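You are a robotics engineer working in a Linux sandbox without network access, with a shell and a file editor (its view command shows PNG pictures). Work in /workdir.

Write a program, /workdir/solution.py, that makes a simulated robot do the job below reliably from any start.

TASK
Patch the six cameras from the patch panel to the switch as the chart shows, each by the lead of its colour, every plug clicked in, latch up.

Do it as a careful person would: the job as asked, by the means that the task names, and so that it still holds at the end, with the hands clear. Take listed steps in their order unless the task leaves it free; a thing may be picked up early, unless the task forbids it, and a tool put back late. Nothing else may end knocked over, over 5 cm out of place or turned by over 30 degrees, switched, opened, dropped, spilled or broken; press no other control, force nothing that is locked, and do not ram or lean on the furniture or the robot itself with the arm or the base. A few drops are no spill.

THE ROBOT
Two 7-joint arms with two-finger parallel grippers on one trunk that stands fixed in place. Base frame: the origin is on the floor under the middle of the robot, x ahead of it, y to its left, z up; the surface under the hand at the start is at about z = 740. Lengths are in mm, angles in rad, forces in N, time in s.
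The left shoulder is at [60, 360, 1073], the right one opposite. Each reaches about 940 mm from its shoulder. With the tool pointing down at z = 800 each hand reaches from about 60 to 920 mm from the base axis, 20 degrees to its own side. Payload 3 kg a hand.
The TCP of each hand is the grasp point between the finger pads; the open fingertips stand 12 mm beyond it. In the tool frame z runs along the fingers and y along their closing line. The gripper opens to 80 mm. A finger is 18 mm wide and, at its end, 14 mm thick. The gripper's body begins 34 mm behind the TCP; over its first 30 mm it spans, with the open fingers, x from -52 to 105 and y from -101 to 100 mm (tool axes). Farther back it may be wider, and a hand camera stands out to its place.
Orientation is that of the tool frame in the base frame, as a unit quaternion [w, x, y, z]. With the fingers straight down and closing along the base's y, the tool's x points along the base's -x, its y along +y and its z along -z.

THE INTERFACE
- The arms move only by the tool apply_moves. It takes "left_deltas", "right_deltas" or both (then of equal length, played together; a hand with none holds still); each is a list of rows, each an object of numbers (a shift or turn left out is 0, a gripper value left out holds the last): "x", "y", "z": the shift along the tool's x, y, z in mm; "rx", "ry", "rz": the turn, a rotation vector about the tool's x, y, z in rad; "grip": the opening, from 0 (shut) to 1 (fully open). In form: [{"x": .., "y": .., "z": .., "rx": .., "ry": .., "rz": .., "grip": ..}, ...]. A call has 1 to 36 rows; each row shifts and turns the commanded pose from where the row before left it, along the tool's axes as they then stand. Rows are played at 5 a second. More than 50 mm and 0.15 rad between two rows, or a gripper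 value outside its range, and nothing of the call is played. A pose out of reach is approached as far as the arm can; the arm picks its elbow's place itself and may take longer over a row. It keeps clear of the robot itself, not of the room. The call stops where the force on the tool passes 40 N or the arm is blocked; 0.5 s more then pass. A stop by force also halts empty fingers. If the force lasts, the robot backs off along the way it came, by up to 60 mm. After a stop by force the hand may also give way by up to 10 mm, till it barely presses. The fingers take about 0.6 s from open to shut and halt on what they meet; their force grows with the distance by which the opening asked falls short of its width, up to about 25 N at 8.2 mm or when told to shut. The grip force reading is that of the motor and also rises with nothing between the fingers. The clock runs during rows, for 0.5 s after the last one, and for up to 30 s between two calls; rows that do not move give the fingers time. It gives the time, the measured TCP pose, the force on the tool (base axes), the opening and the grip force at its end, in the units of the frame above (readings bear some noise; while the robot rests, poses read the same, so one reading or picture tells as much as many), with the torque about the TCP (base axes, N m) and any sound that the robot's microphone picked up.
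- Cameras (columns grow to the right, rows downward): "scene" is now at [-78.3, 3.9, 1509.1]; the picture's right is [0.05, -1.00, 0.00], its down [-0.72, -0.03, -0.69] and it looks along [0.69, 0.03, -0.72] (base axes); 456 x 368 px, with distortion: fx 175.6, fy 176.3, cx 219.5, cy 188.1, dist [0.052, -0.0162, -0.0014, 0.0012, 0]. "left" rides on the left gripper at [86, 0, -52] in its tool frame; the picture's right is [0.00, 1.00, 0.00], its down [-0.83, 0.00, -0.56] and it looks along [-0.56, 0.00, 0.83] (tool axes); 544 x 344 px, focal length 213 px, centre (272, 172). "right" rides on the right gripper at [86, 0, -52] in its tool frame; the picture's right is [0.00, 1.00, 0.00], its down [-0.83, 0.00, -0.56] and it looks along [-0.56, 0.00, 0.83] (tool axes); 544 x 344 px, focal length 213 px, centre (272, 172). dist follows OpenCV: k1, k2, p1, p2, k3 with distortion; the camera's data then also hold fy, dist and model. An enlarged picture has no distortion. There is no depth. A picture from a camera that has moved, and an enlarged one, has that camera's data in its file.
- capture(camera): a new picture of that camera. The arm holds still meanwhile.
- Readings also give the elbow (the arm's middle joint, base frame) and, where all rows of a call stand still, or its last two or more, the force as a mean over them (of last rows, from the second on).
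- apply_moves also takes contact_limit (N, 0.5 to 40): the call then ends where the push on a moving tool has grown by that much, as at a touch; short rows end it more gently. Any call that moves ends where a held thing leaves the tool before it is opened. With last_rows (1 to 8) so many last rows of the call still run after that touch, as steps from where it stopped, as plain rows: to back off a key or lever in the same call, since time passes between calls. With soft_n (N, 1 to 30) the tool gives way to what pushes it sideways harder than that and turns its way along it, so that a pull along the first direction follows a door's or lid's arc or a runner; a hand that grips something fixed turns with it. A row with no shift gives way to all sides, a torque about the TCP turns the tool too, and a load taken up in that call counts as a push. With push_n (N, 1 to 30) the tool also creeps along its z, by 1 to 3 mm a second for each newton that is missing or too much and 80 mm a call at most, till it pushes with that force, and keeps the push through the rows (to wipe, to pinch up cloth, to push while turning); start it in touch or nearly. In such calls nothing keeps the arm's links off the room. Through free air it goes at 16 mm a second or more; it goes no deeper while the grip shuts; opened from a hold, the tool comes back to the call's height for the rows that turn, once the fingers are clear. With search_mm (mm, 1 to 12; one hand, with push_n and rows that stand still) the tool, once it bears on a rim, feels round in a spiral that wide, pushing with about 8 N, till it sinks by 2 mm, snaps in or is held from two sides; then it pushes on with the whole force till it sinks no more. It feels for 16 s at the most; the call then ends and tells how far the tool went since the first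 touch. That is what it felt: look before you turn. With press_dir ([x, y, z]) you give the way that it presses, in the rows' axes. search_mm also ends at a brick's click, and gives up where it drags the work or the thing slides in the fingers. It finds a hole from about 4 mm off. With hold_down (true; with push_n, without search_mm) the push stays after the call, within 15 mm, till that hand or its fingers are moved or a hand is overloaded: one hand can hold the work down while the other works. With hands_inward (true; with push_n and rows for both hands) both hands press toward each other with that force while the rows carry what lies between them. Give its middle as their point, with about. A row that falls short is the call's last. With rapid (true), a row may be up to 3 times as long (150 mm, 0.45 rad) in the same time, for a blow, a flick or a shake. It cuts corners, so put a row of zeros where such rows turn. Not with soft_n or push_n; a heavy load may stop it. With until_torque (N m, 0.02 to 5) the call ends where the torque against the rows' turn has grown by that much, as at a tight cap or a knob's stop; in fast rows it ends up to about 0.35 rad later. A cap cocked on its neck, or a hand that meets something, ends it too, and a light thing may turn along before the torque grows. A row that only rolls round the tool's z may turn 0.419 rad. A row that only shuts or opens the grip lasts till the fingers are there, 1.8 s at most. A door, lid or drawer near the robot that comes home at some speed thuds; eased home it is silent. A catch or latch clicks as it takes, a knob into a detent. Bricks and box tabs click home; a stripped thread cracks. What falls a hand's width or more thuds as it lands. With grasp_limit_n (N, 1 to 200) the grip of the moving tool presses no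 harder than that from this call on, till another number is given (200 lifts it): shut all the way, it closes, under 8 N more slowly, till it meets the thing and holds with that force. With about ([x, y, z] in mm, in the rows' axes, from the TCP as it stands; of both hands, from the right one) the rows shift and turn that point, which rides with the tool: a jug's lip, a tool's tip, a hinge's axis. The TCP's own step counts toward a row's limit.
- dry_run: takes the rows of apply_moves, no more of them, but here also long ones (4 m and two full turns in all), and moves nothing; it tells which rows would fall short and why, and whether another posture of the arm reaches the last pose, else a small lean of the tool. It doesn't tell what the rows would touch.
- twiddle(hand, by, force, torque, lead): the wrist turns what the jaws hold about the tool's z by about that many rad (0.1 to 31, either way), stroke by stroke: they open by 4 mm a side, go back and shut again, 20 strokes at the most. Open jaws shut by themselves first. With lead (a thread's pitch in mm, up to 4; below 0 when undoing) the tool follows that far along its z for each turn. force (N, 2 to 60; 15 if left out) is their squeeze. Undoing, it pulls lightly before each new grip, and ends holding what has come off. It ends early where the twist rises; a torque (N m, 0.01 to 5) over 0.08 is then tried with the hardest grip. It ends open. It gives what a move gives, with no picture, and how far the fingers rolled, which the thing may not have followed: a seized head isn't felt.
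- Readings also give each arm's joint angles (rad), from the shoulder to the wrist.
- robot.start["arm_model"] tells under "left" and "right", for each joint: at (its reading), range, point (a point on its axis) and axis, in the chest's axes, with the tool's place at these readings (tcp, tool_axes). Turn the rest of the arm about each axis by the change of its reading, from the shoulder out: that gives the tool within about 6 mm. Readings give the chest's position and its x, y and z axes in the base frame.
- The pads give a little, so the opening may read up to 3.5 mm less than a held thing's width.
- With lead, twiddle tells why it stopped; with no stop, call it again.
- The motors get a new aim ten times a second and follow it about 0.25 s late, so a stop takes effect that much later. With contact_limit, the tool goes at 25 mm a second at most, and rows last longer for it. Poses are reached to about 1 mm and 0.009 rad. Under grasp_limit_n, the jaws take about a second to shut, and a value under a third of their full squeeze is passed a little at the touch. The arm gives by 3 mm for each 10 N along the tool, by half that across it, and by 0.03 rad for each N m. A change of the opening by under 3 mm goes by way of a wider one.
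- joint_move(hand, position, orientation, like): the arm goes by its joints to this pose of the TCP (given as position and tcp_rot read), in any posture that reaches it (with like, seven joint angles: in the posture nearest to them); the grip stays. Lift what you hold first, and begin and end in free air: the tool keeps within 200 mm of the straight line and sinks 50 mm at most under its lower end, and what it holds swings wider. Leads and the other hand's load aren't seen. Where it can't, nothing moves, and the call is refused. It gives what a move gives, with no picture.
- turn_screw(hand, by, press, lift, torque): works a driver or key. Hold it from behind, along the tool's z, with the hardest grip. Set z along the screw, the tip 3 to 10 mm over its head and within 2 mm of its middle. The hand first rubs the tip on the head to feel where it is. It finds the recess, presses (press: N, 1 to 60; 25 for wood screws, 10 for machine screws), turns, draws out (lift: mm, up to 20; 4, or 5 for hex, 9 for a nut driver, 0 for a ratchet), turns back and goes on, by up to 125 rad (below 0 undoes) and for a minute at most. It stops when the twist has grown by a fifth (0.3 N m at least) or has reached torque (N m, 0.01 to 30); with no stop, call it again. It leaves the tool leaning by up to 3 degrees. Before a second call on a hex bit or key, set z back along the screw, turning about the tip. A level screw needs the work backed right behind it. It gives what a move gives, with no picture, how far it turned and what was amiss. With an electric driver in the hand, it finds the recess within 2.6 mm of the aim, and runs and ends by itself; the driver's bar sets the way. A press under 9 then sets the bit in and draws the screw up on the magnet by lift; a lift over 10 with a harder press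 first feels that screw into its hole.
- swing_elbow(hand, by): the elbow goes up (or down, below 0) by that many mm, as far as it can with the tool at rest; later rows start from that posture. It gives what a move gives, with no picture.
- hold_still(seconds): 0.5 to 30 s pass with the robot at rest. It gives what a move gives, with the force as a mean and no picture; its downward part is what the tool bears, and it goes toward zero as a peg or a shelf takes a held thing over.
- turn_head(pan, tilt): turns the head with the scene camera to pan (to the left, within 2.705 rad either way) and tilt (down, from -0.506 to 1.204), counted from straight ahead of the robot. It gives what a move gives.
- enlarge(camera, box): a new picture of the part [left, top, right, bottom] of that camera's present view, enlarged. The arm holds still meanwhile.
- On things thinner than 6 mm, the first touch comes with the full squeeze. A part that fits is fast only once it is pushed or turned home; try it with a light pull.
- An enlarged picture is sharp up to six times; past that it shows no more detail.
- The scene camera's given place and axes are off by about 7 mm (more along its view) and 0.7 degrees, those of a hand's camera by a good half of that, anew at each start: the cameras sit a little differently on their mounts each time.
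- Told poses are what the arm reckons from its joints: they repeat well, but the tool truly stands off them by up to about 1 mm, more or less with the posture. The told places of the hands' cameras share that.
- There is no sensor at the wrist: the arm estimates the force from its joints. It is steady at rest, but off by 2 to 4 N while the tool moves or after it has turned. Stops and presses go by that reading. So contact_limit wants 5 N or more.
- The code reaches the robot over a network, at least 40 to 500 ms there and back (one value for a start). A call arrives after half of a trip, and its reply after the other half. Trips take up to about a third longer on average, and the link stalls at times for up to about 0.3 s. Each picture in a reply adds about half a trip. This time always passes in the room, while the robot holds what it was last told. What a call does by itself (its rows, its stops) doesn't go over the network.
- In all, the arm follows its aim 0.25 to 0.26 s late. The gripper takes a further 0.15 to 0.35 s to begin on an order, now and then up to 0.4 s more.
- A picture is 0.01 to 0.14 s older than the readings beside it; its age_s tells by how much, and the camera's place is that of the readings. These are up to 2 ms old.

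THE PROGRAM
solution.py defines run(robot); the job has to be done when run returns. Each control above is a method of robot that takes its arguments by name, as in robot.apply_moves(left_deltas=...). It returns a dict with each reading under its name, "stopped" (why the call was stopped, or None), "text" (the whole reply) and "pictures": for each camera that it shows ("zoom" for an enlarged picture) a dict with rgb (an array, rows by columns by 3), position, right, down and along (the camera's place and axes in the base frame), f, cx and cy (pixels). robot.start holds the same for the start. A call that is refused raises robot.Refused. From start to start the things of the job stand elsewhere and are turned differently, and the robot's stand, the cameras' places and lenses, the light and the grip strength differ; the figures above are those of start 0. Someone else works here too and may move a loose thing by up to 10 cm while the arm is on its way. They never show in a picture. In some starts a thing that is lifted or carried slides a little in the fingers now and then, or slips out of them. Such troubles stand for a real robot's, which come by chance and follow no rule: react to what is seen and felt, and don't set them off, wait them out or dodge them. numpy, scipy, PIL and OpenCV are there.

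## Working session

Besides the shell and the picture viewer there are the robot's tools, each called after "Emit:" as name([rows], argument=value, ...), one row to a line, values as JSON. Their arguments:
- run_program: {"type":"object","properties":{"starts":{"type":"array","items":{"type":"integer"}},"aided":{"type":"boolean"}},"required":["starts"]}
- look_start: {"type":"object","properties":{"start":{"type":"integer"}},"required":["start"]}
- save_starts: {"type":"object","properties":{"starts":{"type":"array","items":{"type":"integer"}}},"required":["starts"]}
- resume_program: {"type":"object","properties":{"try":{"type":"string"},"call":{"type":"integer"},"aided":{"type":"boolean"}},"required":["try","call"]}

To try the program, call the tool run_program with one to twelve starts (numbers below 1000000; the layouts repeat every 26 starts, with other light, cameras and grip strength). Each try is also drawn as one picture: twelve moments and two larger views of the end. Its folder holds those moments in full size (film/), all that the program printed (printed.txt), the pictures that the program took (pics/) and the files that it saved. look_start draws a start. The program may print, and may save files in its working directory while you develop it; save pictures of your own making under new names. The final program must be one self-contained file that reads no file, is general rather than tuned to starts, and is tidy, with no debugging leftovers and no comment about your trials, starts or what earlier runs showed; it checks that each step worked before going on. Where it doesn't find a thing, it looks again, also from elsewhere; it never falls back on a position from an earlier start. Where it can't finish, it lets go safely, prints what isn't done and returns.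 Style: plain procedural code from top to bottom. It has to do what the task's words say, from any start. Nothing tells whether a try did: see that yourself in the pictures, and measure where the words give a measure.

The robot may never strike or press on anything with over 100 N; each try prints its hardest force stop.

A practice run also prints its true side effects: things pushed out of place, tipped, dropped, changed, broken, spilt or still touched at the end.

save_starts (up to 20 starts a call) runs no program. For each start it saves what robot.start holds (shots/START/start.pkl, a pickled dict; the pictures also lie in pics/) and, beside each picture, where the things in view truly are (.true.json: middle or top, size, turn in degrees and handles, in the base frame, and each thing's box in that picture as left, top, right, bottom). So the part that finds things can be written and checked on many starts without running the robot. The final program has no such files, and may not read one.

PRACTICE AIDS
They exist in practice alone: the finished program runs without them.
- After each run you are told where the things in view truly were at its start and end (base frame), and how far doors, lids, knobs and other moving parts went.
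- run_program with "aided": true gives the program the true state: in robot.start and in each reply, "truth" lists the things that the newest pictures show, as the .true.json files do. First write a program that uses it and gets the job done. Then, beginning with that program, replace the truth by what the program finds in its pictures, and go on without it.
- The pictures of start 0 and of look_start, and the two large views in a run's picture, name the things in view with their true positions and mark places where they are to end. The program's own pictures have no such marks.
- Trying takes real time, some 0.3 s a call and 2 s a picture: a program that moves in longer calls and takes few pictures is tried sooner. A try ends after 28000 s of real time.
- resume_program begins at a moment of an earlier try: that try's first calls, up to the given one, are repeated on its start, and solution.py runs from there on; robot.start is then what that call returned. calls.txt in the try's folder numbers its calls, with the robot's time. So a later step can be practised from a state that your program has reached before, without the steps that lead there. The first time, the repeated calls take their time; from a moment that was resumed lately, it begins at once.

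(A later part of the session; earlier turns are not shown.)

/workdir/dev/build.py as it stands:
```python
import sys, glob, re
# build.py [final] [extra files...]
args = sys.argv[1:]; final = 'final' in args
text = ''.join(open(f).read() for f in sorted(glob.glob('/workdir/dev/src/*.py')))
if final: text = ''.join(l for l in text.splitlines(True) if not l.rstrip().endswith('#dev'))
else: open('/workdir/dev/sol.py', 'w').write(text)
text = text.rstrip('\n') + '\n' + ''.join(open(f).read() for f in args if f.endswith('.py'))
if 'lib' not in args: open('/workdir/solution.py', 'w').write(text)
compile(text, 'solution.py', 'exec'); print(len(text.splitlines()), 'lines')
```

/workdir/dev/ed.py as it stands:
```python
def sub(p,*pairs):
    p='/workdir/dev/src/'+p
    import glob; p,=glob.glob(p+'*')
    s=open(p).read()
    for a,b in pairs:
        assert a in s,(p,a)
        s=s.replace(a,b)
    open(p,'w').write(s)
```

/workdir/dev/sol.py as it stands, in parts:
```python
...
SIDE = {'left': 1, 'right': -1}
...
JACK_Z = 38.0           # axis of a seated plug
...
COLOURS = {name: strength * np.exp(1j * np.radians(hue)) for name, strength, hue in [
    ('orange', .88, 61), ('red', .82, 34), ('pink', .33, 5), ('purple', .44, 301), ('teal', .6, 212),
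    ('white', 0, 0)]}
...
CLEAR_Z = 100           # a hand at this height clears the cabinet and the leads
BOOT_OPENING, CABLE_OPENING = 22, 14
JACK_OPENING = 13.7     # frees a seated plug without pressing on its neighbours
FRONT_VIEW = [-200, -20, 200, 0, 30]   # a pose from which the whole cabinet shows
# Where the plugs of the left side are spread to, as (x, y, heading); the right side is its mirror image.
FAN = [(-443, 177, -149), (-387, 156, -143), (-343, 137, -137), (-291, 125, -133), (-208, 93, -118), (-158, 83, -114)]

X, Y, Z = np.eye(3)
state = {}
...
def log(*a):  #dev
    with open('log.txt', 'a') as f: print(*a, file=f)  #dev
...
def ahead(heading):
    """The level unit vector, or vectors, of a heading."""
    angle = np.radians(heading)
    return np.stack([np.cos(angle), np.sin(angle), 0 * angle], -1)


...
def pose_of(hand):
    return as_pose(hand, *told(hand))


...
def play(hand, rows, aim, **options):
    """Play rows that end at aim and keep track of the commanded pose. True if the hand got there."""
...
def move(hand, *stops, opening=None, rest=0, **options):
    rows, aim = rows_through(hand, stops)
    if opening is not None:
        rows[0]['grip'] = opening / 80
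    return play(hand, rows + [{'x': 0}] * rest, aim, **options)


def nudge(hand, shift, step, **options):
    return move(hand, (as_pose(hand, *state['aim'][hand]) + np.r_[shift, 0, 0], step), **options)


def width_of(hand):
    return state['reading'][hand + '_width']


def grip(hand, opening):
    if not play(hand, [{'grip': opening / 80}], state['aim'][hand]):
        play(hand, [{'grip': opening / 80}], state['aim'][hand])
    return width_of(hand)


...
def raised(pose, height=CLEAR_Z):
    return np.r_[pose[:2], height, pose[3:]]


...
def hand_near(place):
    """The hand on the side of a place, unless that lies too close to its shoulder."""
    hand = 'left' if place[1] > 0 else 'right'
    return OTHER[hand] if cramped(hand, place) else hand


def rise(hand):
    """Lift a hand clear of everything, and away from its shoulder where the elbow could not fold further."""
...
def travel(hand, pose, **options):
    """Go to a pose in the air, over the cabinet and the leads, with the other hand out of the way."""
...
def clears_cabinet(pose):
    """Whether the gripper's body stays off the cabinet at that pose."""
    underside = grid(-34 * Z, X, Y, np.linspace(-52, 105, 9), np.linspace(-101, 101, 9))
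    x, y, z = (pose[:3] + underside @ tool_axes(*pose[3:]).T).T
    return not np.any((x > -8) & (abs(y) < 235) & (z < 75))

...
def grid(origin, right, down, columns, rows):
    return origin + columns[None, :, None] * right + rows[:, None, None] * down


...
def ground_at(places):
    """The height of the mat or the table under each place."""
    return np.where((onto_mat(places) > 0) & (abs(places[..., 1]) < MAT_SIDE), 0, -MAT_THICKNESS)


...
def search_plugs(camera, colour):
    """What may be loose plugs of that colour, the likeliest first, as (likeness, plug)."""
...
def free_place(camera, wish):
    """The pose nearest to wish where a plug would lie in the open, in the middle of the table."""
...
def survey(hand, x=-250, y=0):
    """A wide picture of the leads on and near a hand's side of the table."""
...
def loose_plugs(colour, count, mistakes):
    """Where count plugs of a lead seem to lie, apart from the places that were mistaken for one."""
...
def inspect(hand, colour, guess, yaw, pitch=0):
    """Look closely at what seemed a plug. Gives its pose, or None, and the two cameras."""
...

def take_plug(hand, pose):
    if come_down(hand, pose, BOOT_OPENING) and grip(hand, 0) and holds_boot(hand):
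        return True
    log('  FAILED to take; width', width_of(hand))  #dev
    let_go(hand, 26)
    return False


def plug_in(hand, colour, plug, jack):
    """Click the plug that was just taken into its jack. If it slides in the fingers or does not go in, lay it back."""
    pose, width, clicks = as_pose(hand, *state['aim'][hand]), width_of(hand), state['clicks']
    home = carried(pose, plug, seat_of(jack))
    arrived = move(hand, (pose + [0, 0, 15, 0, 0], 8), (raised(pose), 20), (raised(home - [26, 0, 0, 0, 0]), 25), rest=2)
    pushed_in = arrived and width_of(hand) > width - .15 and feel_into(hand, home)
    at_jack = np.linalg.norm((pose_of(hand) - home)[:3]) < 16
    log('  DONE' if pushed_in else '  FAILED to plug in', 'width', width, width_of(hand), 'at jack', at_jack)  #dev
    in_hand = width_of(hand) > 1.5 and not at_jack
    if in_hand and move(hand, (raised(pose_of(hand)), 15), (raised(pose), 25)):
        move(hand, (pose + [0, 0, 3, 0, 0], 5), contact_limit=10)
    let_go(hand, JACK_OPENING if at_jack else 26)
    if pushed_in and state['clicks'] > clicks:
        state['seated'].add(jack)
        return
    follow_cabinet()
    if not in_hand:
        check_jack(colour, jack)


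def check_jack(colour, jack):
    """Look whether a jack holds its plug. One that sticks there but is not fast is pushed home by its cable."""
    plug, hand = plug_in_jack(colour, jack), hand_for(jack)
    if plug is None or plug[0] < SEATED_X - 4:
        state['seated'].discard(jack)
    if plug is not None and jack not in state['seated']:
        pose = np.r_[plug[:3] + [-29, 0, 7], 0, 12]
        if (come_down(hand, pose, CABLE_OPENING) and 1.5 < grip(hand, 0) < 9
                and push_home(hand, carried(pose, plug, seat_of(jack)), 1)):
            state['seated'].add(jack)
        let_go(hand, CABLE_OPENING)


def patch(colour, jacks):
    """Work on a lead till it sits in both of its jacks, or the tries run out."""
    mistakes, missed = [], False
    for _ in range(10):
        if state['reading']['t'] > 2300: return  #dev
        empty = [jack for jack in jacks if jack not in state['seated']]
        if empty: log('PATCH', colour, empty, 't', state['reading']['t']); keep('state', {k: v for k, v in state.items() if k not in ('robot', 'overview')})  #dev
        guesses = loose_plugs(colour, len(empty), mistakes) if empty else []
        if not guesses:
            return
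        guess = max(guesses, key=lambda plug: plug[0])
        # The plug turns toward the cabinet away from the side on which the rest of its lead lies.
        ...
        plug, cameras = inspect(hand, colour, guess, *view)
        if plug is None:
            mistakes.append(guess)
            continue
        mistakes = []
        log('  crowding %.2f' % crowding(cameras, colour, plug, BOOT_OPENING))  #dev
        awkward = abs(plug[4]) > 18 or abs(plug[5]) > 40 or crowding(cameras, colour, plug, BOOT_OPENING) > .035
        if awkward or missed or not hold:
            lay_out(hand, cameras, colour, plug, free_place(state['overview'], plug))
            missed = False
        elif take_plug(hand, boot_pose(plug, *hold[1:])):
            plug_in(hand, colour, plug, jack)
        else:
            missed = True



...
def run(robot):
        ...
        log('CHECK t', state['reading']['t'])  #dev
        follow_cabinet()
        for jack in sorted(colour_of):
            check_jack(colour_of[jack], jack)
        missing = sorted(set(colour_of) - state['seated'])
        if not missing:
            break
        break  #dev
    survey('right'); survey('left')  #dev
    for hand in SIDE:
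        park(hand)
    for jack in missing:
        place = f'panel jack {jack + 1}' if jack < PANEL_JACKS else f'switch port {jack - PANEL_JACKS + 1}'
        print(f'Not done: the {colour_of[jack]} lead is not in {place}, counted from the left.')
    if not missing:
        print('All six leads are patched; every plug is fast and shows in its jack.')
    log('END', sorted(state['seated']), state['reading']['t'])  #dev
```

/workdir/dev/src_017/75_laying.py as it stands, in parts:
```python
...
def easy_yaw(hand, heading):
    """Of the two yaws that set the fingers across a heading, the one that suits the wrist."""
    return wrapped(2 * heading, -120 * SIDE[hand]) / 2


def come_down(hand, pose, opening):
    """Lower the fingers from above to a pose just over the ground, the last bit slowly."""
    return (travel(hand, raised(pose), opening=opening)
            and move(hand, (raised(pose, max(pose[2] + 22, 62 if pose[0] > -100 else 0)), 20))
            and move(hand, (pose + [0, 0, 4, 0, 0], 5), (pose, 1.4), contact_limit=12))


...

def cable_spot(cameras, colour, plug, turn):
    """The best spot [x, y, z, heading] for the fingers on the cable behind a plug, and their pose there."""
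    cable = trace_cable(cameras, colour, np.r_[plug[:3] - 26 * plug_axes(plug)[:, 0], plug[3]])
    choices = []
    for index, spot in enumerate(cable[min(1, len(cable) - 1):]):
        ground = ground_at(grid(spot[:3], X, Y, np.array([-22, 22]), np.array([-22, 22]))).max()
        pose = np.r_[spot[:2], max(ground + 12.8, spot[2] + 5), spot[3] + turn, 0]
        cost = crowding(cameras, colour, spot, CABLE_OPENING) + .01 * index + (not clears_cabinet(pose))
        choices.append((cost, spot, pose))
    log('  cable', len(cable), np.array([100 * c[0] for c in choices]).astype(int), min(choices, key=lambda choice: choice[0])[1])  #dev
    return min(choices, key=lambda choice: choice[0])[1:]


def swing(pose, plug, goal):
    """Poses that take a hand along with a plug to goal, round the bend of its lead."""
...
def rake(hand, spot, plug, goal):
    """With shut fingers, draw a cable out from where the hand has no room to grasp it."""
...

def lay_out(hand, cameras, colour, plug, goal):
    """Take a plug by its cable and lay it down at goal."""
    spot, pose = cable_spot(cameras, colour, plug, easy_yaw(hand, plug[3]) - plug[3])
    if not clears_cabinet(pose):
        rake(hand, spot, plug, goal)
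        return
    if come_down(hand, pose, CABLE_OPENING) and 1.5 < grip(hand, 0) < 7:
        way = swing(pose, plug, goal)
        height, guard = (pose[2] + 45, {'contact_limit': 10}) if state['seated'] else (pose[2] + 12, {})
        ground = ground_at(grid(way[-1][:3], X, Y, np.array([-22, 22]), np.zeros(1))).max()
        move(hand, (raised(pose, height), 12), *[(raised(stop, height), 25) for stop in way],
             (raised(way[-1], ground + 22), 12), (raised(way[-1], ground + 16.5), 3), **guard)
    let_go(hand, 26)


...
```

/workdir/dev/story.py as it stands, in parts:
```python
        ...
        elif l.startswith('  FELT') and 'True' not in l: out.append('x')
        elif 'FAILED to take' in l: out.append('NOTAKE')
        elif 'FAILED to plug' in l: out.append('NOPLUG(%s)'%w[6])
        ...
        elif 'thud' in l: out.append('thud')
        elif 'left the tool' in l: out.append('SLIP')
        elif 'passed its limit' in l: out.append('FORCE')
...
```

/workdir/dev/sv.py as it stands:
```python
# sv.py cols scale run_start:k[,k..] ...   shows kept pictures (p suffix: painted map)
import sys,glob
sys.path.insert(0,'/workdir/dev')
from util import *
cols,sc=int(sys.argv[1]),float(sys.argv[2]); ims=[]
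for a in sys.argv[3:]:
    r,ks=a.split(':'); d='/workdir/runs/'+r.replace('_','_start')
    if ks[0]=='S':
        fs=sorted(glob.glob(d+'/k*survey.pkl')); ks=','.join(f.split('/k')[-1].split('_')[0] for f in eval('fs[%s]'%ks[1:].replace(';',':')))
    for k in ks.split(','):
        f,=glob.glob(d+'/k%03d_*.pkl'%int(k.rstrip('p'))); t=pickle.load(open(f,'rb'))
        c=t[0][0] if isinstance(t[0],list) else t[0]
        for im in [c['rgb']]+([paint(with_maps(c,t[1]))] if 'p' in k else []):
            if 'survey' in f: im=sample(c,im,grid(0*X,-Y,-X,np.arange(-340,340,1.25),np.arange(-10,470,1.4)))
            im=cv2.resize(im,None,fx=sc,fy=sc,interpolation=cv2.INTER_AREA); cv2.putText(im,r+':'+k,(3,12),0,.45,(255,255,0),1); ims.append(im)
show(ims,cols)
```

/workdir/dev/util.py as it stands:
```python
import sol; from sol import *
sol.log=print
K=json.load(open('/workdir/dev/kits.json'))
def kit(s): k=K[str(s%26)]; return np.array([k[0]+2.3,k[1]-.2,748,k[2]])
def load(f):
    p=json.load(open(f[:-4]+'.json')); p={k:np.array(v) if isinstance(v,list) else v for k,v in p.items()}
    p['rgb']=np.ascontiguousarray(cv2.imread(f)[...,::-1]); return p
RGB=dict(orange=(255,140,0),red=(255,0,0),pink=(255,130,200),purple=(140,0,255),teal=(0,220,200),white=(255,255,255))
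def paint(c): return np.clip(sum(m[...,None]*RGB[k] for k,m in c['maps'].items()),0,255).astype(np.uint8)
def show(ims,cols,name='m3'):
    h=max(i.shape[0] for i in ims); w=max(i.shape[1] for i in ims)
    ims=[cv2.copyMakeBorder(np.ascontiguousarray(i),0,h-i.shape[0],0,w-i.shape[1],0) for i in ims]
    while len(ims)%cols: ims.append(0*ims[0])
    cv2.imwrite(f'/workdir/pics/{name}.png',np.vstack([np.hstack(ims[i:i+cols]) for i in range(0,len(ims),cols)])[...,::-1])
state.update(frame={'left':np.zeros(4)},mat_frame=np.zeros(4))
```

View /workdir/pics/m3.png

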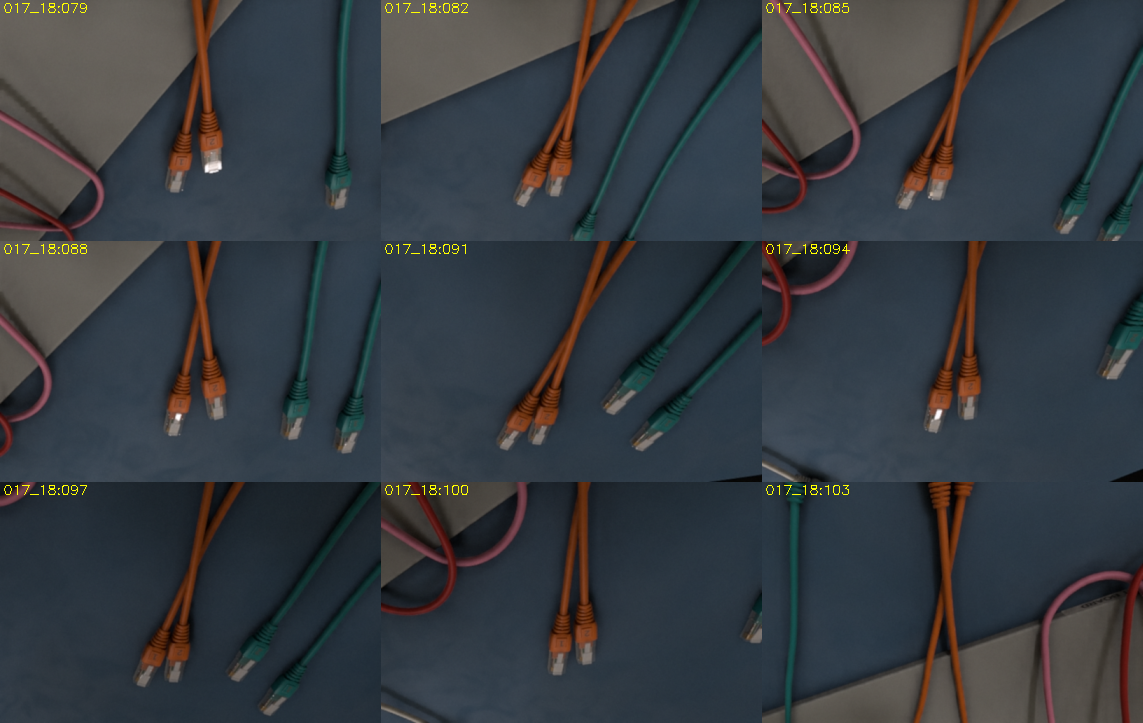

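```bash
cd /workdir/dev; python3 seg.py 017_3 491 530 | grep -E "inspected|crowding|cable|w [34]\.|seen" | cut -c1-120; python3 seg.py 017_3 530 545 | grep -E "inspected|crowding" | cut -c1-100;  python3 seg.py 017_3 704 785 | grep -E "inspected|crowding|cable|w [34]\.|hold" | cut -c1-120; python3 - <<'E'
import glob,subprocess
ks=[f.split('/k')[-1][:3] for f in sorted(glob.glob('/workdir/runs/017_start3/k*survey.pkl'))]
subprocess.run(['python3','sv.py','4','.65','017_3:'+','.join(ks[3:19])])
E
```

```text
 seen red 0.70 [-282 -71 150] 0.40 [-99 -39 90] 0.38 [ -55 -147 90] 0.36 [-151 -152 140]
 inspected red [-279.8 -69.5 -1.5 144.8 -6.5 -6. ] fit 0.83 guess [-282.2 -71.1 150. ] TRUE err [ 1.5 0.6 -0.1] dyaw -0.
 crowding 0.10
 cable 12 [ 0 1 2 3 4 5 6 7 8 9 10] [-253.8 -87.9 2.5 144.8]
 hold ('left', -180, 8) jack 0
 inspected orange [-362.4 -150.2 -3.4 155.5 -3.8 0. ] fit 0.84 guess [-363.8 -152.7 160. ] TRUE err [ 1.1 0.7 -0.8] dyaw
 crowding 0.12
 cable 13 [ 9 9 9 8 8 7 7 7 8 9 20 21] [-300.5 -178.1 -1.6 158.5]
 hold ('left', -180, 8) jack 0
 inspected orange [-362.4 -150.4 -3.4 154.8 -3.8 0. ] fit 0.83 guess [-363.8 -152.7 160. ] TRUE err [ 1. 0.9 -0.8] dyaw 
 crowding 0.12
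 cable 13 [ 9 8 8 8 7 6 6 7 8 9 20 21] [-300.5 -178.2 -1.6 157.8]
 hold ('left', -180, 8) jack 0
```

View /workdir/pics/m3.png

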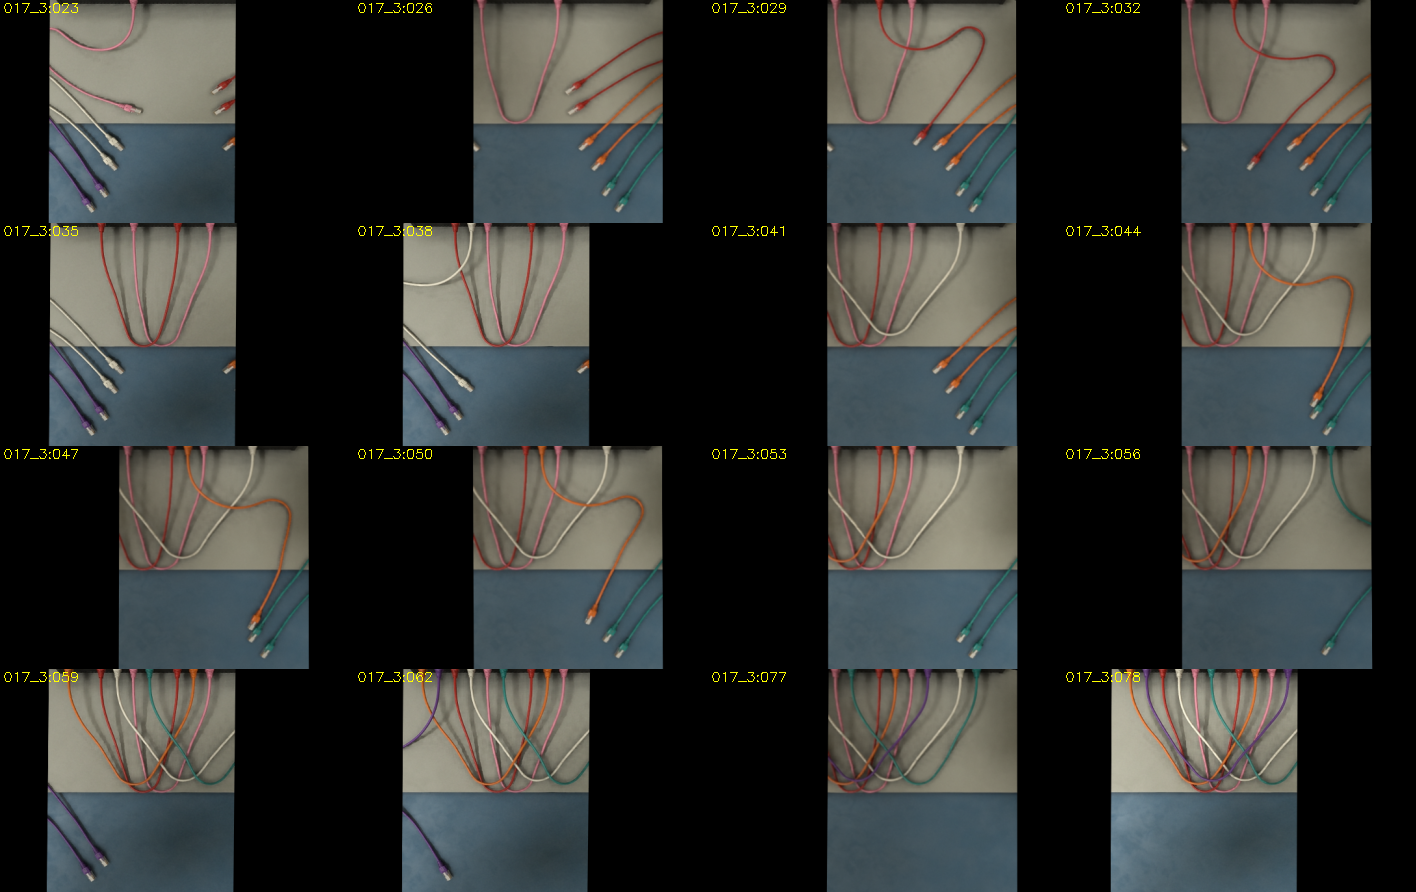

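```bash
cd /workdir/dev; python3 seg.py 017_3 712 772 f | cut -c1-170;  python3 seg.py 017_12 748 772 f | cut -c1-170
```

```text
 l 715.9 [-362 -191 125 -20 -0] F[-1 -0 -0] w 69.6
 l 717.7 [-338 -125 125 -20 0] F[-0 -2 0] w 69.6
 inspected orange [-362.4 -150.2 -3.4 155.5 -3.8 0. ] fit 0.84 guess [-363.8 -152.7 160. ] TRUE err [ 1.1 0.7 -0.8] dyaw -0.0 tilt -4 h 13
 crowding 0.12
 cable 13 [ 9 9 9 8 8 7 7 7 8 9 20 21] [-300.5 -178.1 -1.6 158.5]
 l 721.2 [-300 -178 100 -22 0] F[-1 -0 -1] w 14.4
 l 722.7 [-300 -178 27 -22 -0] F[-1 -0 -0] w 14.4
 l 725.4 [-300 -178 5 -22 -0] err[0 -0 4 -0 -0] F[-1 1 4] w 14.4 ["stop 7: CONTACT'"]
 l 726.7 [-300 -178 8 -22 -0] F[-1 2 1] w 26.4
 l 728.4 [-300 -178 26 -22 -0] F[0 -0 -1] w 26.4
 l 730.5 [-300 -178 26 -22 -0] F[0 -0 -1] w 70.2
 l 732.0 [-300 -178 100 -22 -0] F[2 -1 -1] w 70.2
PATCH orange [0] t 732.0
 l 735.5 [-200 400 250 0 0] err[-2 1 0 0 -0] F[2 -2 -0] w 70.2
 r 739.2 [-250 0 300 90 -22] F[0 -0 0] w 70.0
 seen orange 0.75 [-363 -152 160] 0.42 [-164 -217 -180] 0.40 [-286 -181 150] 0.40 [-126 -93 90]
 r 743.5 [-200 -400 250 -0 -0] F[0 1 0] w 70.0
 hold ('left', -180, 8) jack 0
 l 747.6 [-362 -191 125 -20 -0] F[0 0 -1] w 70.2
 l 749.5 [-338 -125 125 -20 0] F[1 -2 -1] w 70.2
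 inspected orange [-362.4 -150.4 -3.4 154.8 -3.8 0. ] fit 0.83 guess [-363.8 -152.7 160. ] TRUE err [ 1. 0.9 -0.8] dyaw -0.7 tilt -4 h 12
 crowding 0.12
 cable 13 [ 9 8 8 8 7 6 6 7 8 9 20 21] [-300.5 -178.2 -1.6 157.8]
 l 753.1 [-300 -178 100 -22 0] F[0 1 -1] w 14.2
 l 754.6 [-300 -178 27 -22 0] F[1 -0 1] w 14.2
 l 756.7 [-300 -178 5 -22 0] err[0 -1 3 0 0] F[-3 2 6] w 14.0
 l 758.3 [-300 -178 6 -22 0] F[-0 -1 1] w 2.8
 l 764.1 [-286 -142 8 -22 -0] F[0 2 -0] w 2.8
 l 765.4 [-286 -142 8 -22 -0] F[0 2 -0] w 25.6
 l 767.1 [-286 -142 26 -22 -0] F[1 -1 -2] w 25.6
 l 768.9 [-286 -142 26 -22 -0] F[1 -0 -2] w 69.8
 l 770.4 [-286 -142 100 -22 0] F[1 -2 -2] w 69.8
PATCH orange [0] t 770.4
 r 748.9 [-200 -400 250 -0 0] F[1 -1 -1] w 69.7
 hold ('left', -180, 8) jack 0
 l 753.2 [-359 -189 125 -20 0] F[2 -0 0] w 70.4
 l 755.3 [-335 -123 125 -20 0] F[1 -0 -1] w 70.4
 inspected orange [-358.1 -152.6 -3.4 154.5 -3.9 0. ] fit 0.83 guess [-360.9 -151.2 160. ] TRUE err [ 1.3 -0. -1.2] dyaw -0.4 tilt -4 h 13
 crowding 0.12
 cable 11 [9 9 9 9 8 7 6 7 8 9] [-296.3 -180.7 -0.1 157.5]
 l 759.1 [-296 -181 100 -22 -0] F[1 1 0] w 14.5
 l 760.7 [-296 -181 27 -22 0] F[1 1 1] w 14.5
 l 763.3 [-296 -181 5 -22 0] err[-0 -1 4 -0 0] F[-0 1 0] w 14.5 ["stop 7: CONTACT'"]
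 l 764.9 [-296 -181 9 -23 0] F[0 2 -1] w 26.5
 l 766.7 [-296 -181 27 -23 0] F[0 -2 0] w 26.5
 l 768.9 [-296 -181 26 -23 -0] F[-0 -2 0] w 69.9
 l 770.5 [-296 -181 100 -23 -0] F[-0 -1 -1] w 69.9
PATCH orange [0] t 770.5
```

```bash
cd /workdir/dev; python3 - <<'E'
from ed import sub
sub('10',("""JACK_OPENING = 13.7     # frees a seated plug without pressing on its neighbours
""",""),
("BOOT_OPENING, CABLE_OPENING = 22, 14","BOOT_OPENING, CABLE_OPENING, FREE_OPENING = 22, 14, 26"),
("""# Where the plugs of the left side are spread to, as (x, y, heading); the right side is its mirror image.
FAN = [(-443, 177, -149), (-387, 156, -143), (-343, 137, -137), (-291, 125, -133), (-208, 93, -118), (-158, 83, -114)]
""","""# Where the two plugs of each lead on the left are spread to, as (x, y, heading); the right is its mirror image.
FAN = [[(-436, 176, -148), (-385, 155, -143)],
       [(-341, 137, -137), (-291, 125, -133)],
       [(-208, 93, -118), (-158, 83, -114)]]
"""))
s=open('src/75_laying.py').read()
a=s.index('def come_down'); b=s.index('def cable_spot')
s=s[:a]+'''def come_down(hand, pose, opening, short=2):
    """Lower the fingers from above to a pose, the last bit slowly. True if they stop no more than that short of it."""
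    if (travel(hand, raised(pose), opening=opening)
            and move(hand, (raised(pose, max(pose[2] + 22, 62 if pose[0] > -100 else 0)), 20))):
        move(hand, (pose + [0, 0, 4, 0, 0], 5), (pose, 1.4), contact_limit=12)
        return pose_of(hand)[2] < pose[2] + short
    return False


def let_go(hand, room=0 * X):
    """Open the fingers and rise. A cable that springs back would ride up on a finger, so that one makes room."""
    grip(hand, FREE_OPENING)
    if np.linalg.norm(room) > 4:
        nudge(hand, room / 2, 8, opening=FREE_OPENING + np.linalg.norm(room), rest=2)
    nudge(hand, 18 * Z, 4, contact_limit=10)
    grip(hand, 70)
    rise(hand)


'''+s[b:]
a=s.index('def lay_out')
s=s[:a]+'''def lay_out(hand, cameras, colour, plug, goal, back=0):
    """Take a plug by its cable, about that far back from the boot, and lay it down at goal."""
    spot, pose = cable_spot(cameras, colour, plug, easy_yaw(hand, plug[3]) - plug[3], back)
    if not clears_cabinet(pose):
        rake(hand, spot, plug, goal)
        return
    if not (come_down(hand, pose, CABLE_OPENING, short=5) and 1.5 < grip(hand, 0) < 7):
        log('  FAILED cable', width_of(hand))  #dev
        let_go(hand)
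        return
    height, guard = (pose[2] + 45, {'contact_limit': 10}) if state['seated'] else (pose[2] + 12, {})
    way = [(raised(stop, height), 25) for stop in swing(pose, plug, goal)]
    move(hand, (raised(pose, height), 12), *way, **guard)
    end = pose_of(hand)
    across = ahead(end[3] + 90)
    room = np.clip((pose - end)[:3] @ across / 4, -30, 30) * across
    footprint = grid(end[:3], across, ahead(end[3]), np.array([-28, 28]), np.array([-10, 10]))
    ground = ground_at(np.array([footprint, footprint + room])).max()
    move(hand, (raised(end, ground + 22), 12), (raised(end, ground + 14.5), 3), **guard)
    let_go(hand, room)


def draw_out(colour, goals):
    """Lay a lead's plugs at their goals, the outer one first, till both are seen to lie that far out."""
    mistakes = []
    for _ in range(5):
        guesses = sorted(loose_plugs(colour, 2, mistakes), key=lambda plug: plug[0])
        behind = [(guess, goal) for guess, goal in zip(guesses, goals) if guess[0] > goal[0] + 27]
        if not behind:
            return
        log('SPREAD', colour, 't', state['reading']['t'])  #dev
        guess, goal = behind[0]
        hand = hand_near(goal)
        plug, cameras = inspect(hand, colour, guess, easy_yaw(hand, guess[3]))
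        if plug is None:
            mistakes.append(guess)
        else:
            lay_out(hand, cameras, colour, plug, goal)


def spread(hand):
    """Fan out the leads on a hand's side toward the robot, and note how far out each lies."""
    camera, side = survey(hand), SIDE[hand]
    seen = [(plug[0], colour) for colour in COLOURS for score, plug in search_plugs(camera, colour)[:1]
            if score > .42 and plug[1] * side > 0]
    for (_, colour), places in zip(sorted(seen), FAN):
        state['owner'][colour], state['lies_at'][colour] = hand, places[1][0]
        draw_out(colour, [np.array([x, y * side, 0, heading * side]) for x, y, heading in places])
'''
open('src/75_laying.py','w').write(s)
sub('75',('''def cable_spot(cameras, colour, plug, turn):
    """The best spot [x, y, z, heading] for the fingers on the cable behind a plug, and their pose there."""''',
'''def cable_spot(cameras, colour, plug, turn, back):
    """A free spot [x, y, z, heading] on the cable about that far behind a boot, and the hand's pose there."""'''),
("+ .01 * index +","+ abs(6 * index - back) / 600 +"))
sub('80',('''def take_plug(hand, pose):''','''def slide_off(hand):
    """Leave a seated plug. Its neighbours give the fingers no room to open, so they go slack and slide up first."""
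    grip(hand, 0, grasp_limit_n=1)
    above = raised(pose_of(hand), JACK_Z + 26)
    for _ in range(3):
        if move(hand, (above, 3), contact_limit=10):
            break
    if pose_of(hand)[2] < above[2] - 3: log('  CAUGHT')  #dev
    grip(hand, 70, grasp_limit_n=200)
    rise(hand)


def take_plug(hand, pose):'''),
("    let_go(hand, 26)\n","    let_go(hand)\n"),
("    let_go(hand, JACK_OPENING if at_jack else 26)\n","    if at_jack:\n        slide_off(hand)\n    else:\n        let_go(hand)\n"),
("        let_go(hand, CABLE_OPENING)\n","        grip(hand, CABLE_OPENING)\n        rise(hand)\n"),
("    mistakes, missed = [], False\n","    mistakes, missed, backs = [], False, itertools.cycle((0, 0, 80, 0, 40))\n"),
("free_place(state['overview'], plug))","free_place(state['overview'], plug), next(backs))"))
sub('20',('''def grip(hand, opening):
    if not play(hand, [{'grip': opening / 80}], state['aim'][hand]):''','''def grip(hand, opening, **options):
    if not play(hand, [{'grip': opening / 80}], state['aim'][hand], **options):'''))
sub('90',("    survey('right'); survey('left')  #dev\n",""))
E
sed -i "s/elif 'FAILED to take' in l/elif 'FAILED cable' in l: out.append('NOCABLE')\n        elif 'FAILED to take' in l/; s/elif 'left the tool' in l: out/elif 'left the tool' in l and ' 64\.' not in l: out/" story.py
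python3 build.py
```

```text
1114 lines
```

Emit:
run_program(starts=[9,18,6,8,11,14])

```text
start 9: the program ran to its end; ended at 1343 s after 677 calls; force stops 0; side effects: none; picture: runs/022_start9/film.png
truly, at the start (base frame, mm): orange patch lead middle [592.0, -329.0, 751.0]; first orange patch plug middle [573.0, -187.0, 753.0], turned -1.0 degrees; second orange patch plug middle [615.0, -188.0, 753.0], turned -1.0 degrees; purple patch lead middle [527.0, 58.0, 751.0]; first purple patch plug middle [504.0, -83.0, 753.0], turned 179.0 degrees; second purple patch plug middle [546.0, -83.0, 753.0], turned 179.0 degrees; red patch lead middle [662.0, -330.0, 751.0]; first red patch plug middle [643.0, -188.0, 753.0], turned -1.0 degrees; second red patch plug middle [685.0, -189.0, 753.0], turned -1.0 degrees; white patch lead middle [597.0, 57.0, 751.0]; first white patch plug middle [574.0, -84.0, 753.0], turned 179.0 degrees; second white patch plug middle [616.0, -84.0, 753.0], turned 179.0 degrees; pink patch lead middle [667.0, 56.0, 751.0]; first pink patch plug middle [644.0, -85.0, 753.0], turned 179.0 degrees; second pink patch plug middle [686.0, -85.0, 753.0], turned 179.0 degrees; teal patch lead middle [522.0, -328.0, 751.0]
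truly, at the end (base frame, mm): orange patch lead middle [602.0, -57.0, 769.0]; first orange patch plug middle [734.0, 54.0, 786.0], turned -91.0 degrees; second orange patch plug middle [731.0, -162.0, 786.0], turned -91.0 degrees; purple patch lead middle [605.0, -83.0, 774.0]; first purple patch plug middle [730.0, -218.0, 786.0], turned -91.0 degrees; second purple patch plug middle [734.0, 26.0, 786.0], turned -91.0 degrees; red patch lead middle [595.0, -69.0, 767.0]; first red patch plug middle [733.0, -2.0, 786.0], turned -91.0 degrees; second red patch plug middle [731.0, -134.0, 786.0], turned -91.0 degrees; white patch lead middle [603.0, -149.0, 770.0]; first white patch plug middle [730.0, -274.0, 786.0], turned -91.0 degrees; second white patch plug middle [733.0, -30.0, 786.0], turned -91.0 degrees; pink patch lead middle [594.0, -115.0, 766.0]; first pink patch plug middle [731.0, -190.0, 786.0], turned -91.0 degrees; second pink patch plug middle [733.0, -58.0, 786.0], turned -91.0 degrees; teal patch lead middle [600.0, -193.0, 770.0]
All six leads are patched; every plug is fast and shows in its jack.

start 18: the program ran to its end; ended at 1168 s after 638 calls; force stops 0; side effects: none; picture: runs/022_start18/film.png
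truly, at the start (base frame, mm): orange patch lead middle [594.0, -215.0, 751.0]; first orange patch plug middle [577.0, -72.0, 753.0], turned -2.0 degrees; second orange patch plug middle [619.0, -74.0, 753.0], turned -2.0 degrees; purple patch lead middle [536.0, 174.0, 751.0]; first purple patch plug middle [511.0, 33.0, 753.0], turned 178.0 degrees; second purple patch plug middle [553.0, 32.0, 753.0], turned 178.0 degrees; red patch lead middle [664.0, -217.0, 751.0]; first red patch plug middle [647.0, -75.0, 753.0], turned -2.0 degrees; second red patch plug middle [689.0, -76.0, 753.0], turned -2.0 degrees; white patch lead middle [606.0, 172.0, 751.0]; first white patch plug middle [581.0, 31.0, 753.0], turned 178.0 degrees; second white patch plug middle [623.0, 30.0, 753.0], turned 178.0 degrees; pink patch lead middle [676.0, 169.0, 751.0]; first pink patch plug middle [650.0, 29.0, 753.0], turned 178.0 degrees; second pink patch plug middle [692.0, 27.0, 753.0], turned 178.0 degrees; teal patch lead middle [524.0, -212.0, 751.0]
truly, at the end (base frame, mm): orange patch lead middle [609.0, 58.0, 769.0]; first orange patch plug middle [743.0, 166.0, 786.0], turned -92.0 degrees; second orange patch plug middle [736.0, -50.0, 786.0], turned -92.0 degrees; purple patch lead middle [611.0, 31.0, 774.0]; first purple patch plug middle [734.0, -106.0, 786.0], turned -92.0 degrees; second purple patch plug middle [742.0, 138.0, 786.0], turned -92.0 degrees; red patch lead middle [602.0, 46.0, 767.0]; first red patch plug middle [741.0, 110.0, 786.0], turned -92.0 degrees; second red patch plug middle [737.0, -22.0, 786.0], turned -92.0 degrees; white patch lead middle [608.0, -35.0, 770.0]; first white patch plug middle [733.0, -162.0, 786.0], turned -92.0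 degrees; second white patch plug middle [740.0, 82.0, 786.0], turned -92.0 degrees; pink patch lead middle [600.0, 0.0, 767.0]; first pink patch plug middle [735.0, -78.0, 786.0], turned -92.0 degrees; second pink patch plug middle [739.0, 54.0, 786.0], turned -92.0 degrees; teal patch lead middle [604.0, -81.0, 769.0]
All six leads are patched; every plug is fast and shows in its jack.

start 6: the program ran to its end; ended at 1241 s after 637 calls; force stops 0; side effects: none; picture: runs/022_start6/film.png
truly, at the start (base frame, mm): orange patch lead middle [609.0, -171.0, 751.0]; first orange patch plug middle [590.0, -29.0, 753.0], turned -1.0 degrees; second orange patch plug middle [632.0, -30.0, 753.0], turned -1.0 degrees; purple patch lead middle [545.0, 217.0, 751.0]; first purple patch plug middle [522.0, 75.0, 753.0], turned 179.0 degrees; second purple patch plug middle [564.0, 75.0, 753.0], turned 179.0 degrees; red patch lead middle [679.0, -172.0, 751.0]; first red patch plug middle [660.0, -30.0, 753.0], turned -1.0 degrees; second red patch plug middle [702.0, -31.0, 753.0], turned -1.0 degrees; white patch lead middle [615.0, 215.0, 751.0]; first white patch plug middle [592.0, 74.0, 753.0], turned 179.0 degrees; second white patch plug middle [634.0, 74.0, 753.0], turned 179.0 degrees; pink patch lead middle [685.0, 214.0, 751.0]; first pink patch plug middle [662.0, 73.0, 753.0], turned 179.0 degrees; second pink patch plug middle [704.0, 72.0, 753.0], turned 179.0 degrees; teal patch lead middle [539.0, -170.0, 751.0]
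truly, at the end (base frame, mm): orange patch lead middle [618.0, 102.0, 770.0]; first orange patch plug middle [752.0, 212.0, 786.0], turned -91.0 degrees; second orange patch plug middle [749.0, -4.0, 786.0], turned -91.0 degrees; purple patch lead middle [622.0, 70.0, 773.0]; first purple patch plug middle [748.0, -60.0, 786.0], turned -91.0 degrees; second purple patch plug middle [751.0, 184.0, 786.0], turned -91.0 degrees; red patch lead middle [613.0, 89.0, 766.0]; first red patch plug middle [751.0, 156.0, 786.0], turned -91.0 degrees; second red patch plug middle [749.0, 24.0, 786.0], turned -91.0 degrees; white patch lead middle [621.0, 9.0, 770.0]; first white patch plug middle [747.0, -116.0, 786.0], turned -91.0 degrees; second white patch plug middle [751.0, 128.0, 786.0], turned -91.0 degrees; pink patch lead middle [612.0, 43.0, 766.0]; first pink patch plug middle [748.0, -32.0, 786.0], turned -91.0 degrees; second pink patch plug middle [750.0, 100.0, 786.0], turned -91.0 degrees; teal patch lead middle [617.0, -38.0, 769.0]
All six leads are patched; every plug is fast and shows in its jack.

start 8: the program ran to its end; ended at 1310 s after 673 calls; force stops 0; side effects: none; picture: runs/022_start8/film.png
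truly, at the start (base frame, mm): orange patch lead middle [649.0, -226.0, 751.0]; first orange patch plug middle [623.0, -85.0, 753.0], turned 2.0 degrees; second orange patch plug middle [665.0, -84.0, 753.0], turned 2.0 degrees; purple patch lead middle [564.0, 158.0, 751.0]; first purple patch plug middle [549.0, 15.0, 753.0], turned -178.0 degrees; second purple patch plug middle [591.0, 17.0, 753.0], turned -178.0 degrees; red patch lead middle [719.0, -223.0, 751.0]; first red patch plug middle [693.0, -83.0, 753.0], turned 2.0 degrees; second red patch plug middle [735.0, -81.0, 753.0], turned 2.0 degrees; white patch lead middle [634.0, 160.0, 751.0]; first white patch plug middle [619.0, 18.0, 753.0], turned -178.0 degrees; second white patch plug middle [661.0, 20.0, 753.0], turned -178.0 degrees; pink patch lead middle [704.0, 163.0, 751.0]; first pink patch plug middle [689.0, 21.0, 753.0], turned -178.0 degrees; second pink patch plug middle [731.0, 22.0, 753.0], turned -178.0 degrees; teal patch lead middle [579.0, -229.0, 751.0]
truly, at the end (base frame, mm): orange patch lead middle [644.0, 49.0, 771.0]; first orange patch plug middle [771.0, 164.0, 786.0], turned -88.0 degrees; second orange patch plug middle [780.0, -51.0, 786.0], turned -88.0 degrees; purple patch lead middle [649.0, 10.0, 774.0]; first purple patch plug middle [782.0, -107.0, 786.0], turned -88.0 degrees; second purple patch plug middle [772.0, 136.0, 786.0], turned -88.0 degrees; red patch lead middle [639.0, 34.0, 766.0]; first red patch plug middle [774.0, 108.0, 786.0], turned -88.0 degrees; second red patch plug middle [779.0, -23.0, 786.0], turned -88.0 degrees; white patch lead middle [652.0, -46.0, 769.0]; first white patch plug middle [784.0, -163.0, 786.0], turned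 -88.0 degrees; second white patch plug middle [775.0, 80.0, 786.0], turned -88.0 degrees; pink patch lead middle [641.0, -11.0, 766.0]; first pink patch plug middle [781.0, -79.0, 786.0], turned -88.0 degrees; second pink patch plug middle [776.0, 53.0, 786.0], turned -88.0 degrees; teal patch lead middle [650.0, -92.0, 770.0]
All six leads are patched; every plug is fast and shows in its jack.

start 11: the program ran to its end; ended at 1237 s after 698 calls; force stops 0; side effects: none; picture: runs/022_start11/film.png
truly, at the start (base frame, mm): orange patch lead middle [596.0, -179.0, 751.0]; first orange patch plug middle [579.0, -37.0, 753.0], turned -1.0 degrees; second orange patch plug middle [621.0, -38.0, 753.0], turned -1.0 degrees; purple patch lead middle [535.0, 209.0, 751.0]; first purple patch plug middle [511.0, 68.0, 753.0], turned 179.0 degrees; second purple patch plug middle [553.0, 67.0, 753.0], turned 179.0 degrees; red patch lead middle [666.0, -181.0, 751.0]; first red patch plug middle [649.0, -39.0, 753.0], turned -1.0 degrees; second red patch plug middle [691.0, -40.0, 753.0], turned -1.0 degrees; white patch lead middle [605.0, 207.0, 751.0]; first white patch plug middle [581.0, 66.0, 753.0], turned 179.0 degrees; second white patch plug middle [623.0, 65.0, 753.0], turned 179.0 degrees; pink patch lead middle [675.0, 206.0, 751.0]; first pink patch plug middle [651.0, 65.0, 753.0], turned 179.0 degrees; second pink patch plug middle [693.0, 64.0, 753.0], turned 179.0 degrees; teal patch lead middle [526.0, -177.0, 751.0]
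truly, at the end (base frame, mm): orange patch lead middle [608.0, 96.0, 771.0]; first orange patch plug middle [742.0, 203.0, 786.0], turned -91.0 degrees; second orange patch plug middle [737.0, -13.0, 786.0], turned -91.0 degrees; purple patch lead middle [610.0, 56.0, 774.0]; first purple patch plug middle [736.0, -69.0, 786.0], turned -91.0 degrees; second purple patch plug middle [742.0, 175.0, 786.0], turned -91.0 degrees; red patch lead middle [602.0, 83.0, 766.0]; first red patch plug middle [741.0, 147.0, 786.0], turned -91.0 degrees; second red patch plug middle [738.0, 15.0, 786.0], turned -91.0 degrees; white patch lead middle [610.0, 0.0, 770.0]; first white patch plug middle [735.0, -125.0, 786.0], turned -91.0 degrees; second white patch plug middle [740.0, 119.0, 786.0], turned -91.0 degrees; pink patch lead middle [601.0, 35.0, 766.0]; first pink patch plug middle [737.0, -41.0, 786.0], turned -91.0 degrees; second pink patch plug middle [740.0, 91.0, 786.0], turned -91.0 degrees; teal patch lead middle [605.0, -43.0, 770.0]
All six leads are patched; every plug is fast and shows in its jack.

start 14: the program ran to its end; ended at 1598 s after 862 calls; force stops 0; side effects: none; picture: runs/022_start14/film.png
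truly, at the start (base frame, mm): orange patch lead middle [601.0, -264.0, 751.0]; first orange patch plug middle [584.0, -121.0, 753.0], turned -2.0 degrees; second orange patch plug middle [626.0, -123.0, 753.0], turned -2.0 degrees; purple patch lead middle [543.0, 125.0, 751.0]; first purple patch plug middle [518.0, -16.0, 753.0], turned 178.0 degrees; second purple patch plug middle [560.0, -17.0, 753.0], turned 178.0 degrees; red patch lead middle [671.0, -266.0, 751.0]; first red patch plug middle [654.0, -124.0, 753.0], turned -2.0 degrees; second red patch plug middle [696.0, -125.0, 753.0], turned -2.0 degrees; white patch lead middle [613.0, 123.0, 751.0]; first white patch plug middle [588.0, -18.0, 753.0], turned 178.0 degrees; second white patch plug middle [630.0, -20.0, 753.0], turned 178.0 degrees; pink patch lead middle [684.0, 120.0, 751.0]; first pink patch plug middle [658.0, -20.0, 753.0], turned 178.0 degrees; second pink patch plug middle [700.0, -22.0, 753.0], turned 178.0 degrees; teal patch lead middle [531.0, -261.0, 751.0]
truly, at the end (base frame, mm): orange patch lead middle [616.0, 5.0, 769.0]; first orange patch plug middle [751.0, 117.0, 786.0], turned -92.0 degrees; second orange patch plug middle [743.0, -99.0, 786.0], turned -92.0 degrees; purple patch lead middle [618.0, -21.0, 774.0]; first purple patch plug middle [742.0, -155.0, 786.0], turned -92.0 degrees; second purple patch plug middle [750.0, 89.0, 786.0], turned -92.0 degrees; red patch lead middle [614.0, -13.0, 768.0]; first red patch plug middle [749.0, 61.0, 786.0], turned -92.0 degrees; second red patch plug middle [744.0, -71.0, 786.0], turned -92.0 degrees; white patch lead middle [616.0, -85.0, 768.0]; first white patch plug middle [740.0, -211.0, 786.0],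 turned -92.0 degrees; second white patch plug middle [748.0, 33.0, 786.0], turned -92.0 degrees; pink patch lead middle [596.0, 22.0, 758.0]; first pink patch plug middle [588.0, -80.0, 756.0], turned 142.0 degrees; second pink patch plug middle [747.0, 5.0, 786.0], turned -92.0 degrees; teal patch lead middle [611.0, -131.0, 769.0]
Not done: the pink lead is not in switch port 3, counted from the left.
```

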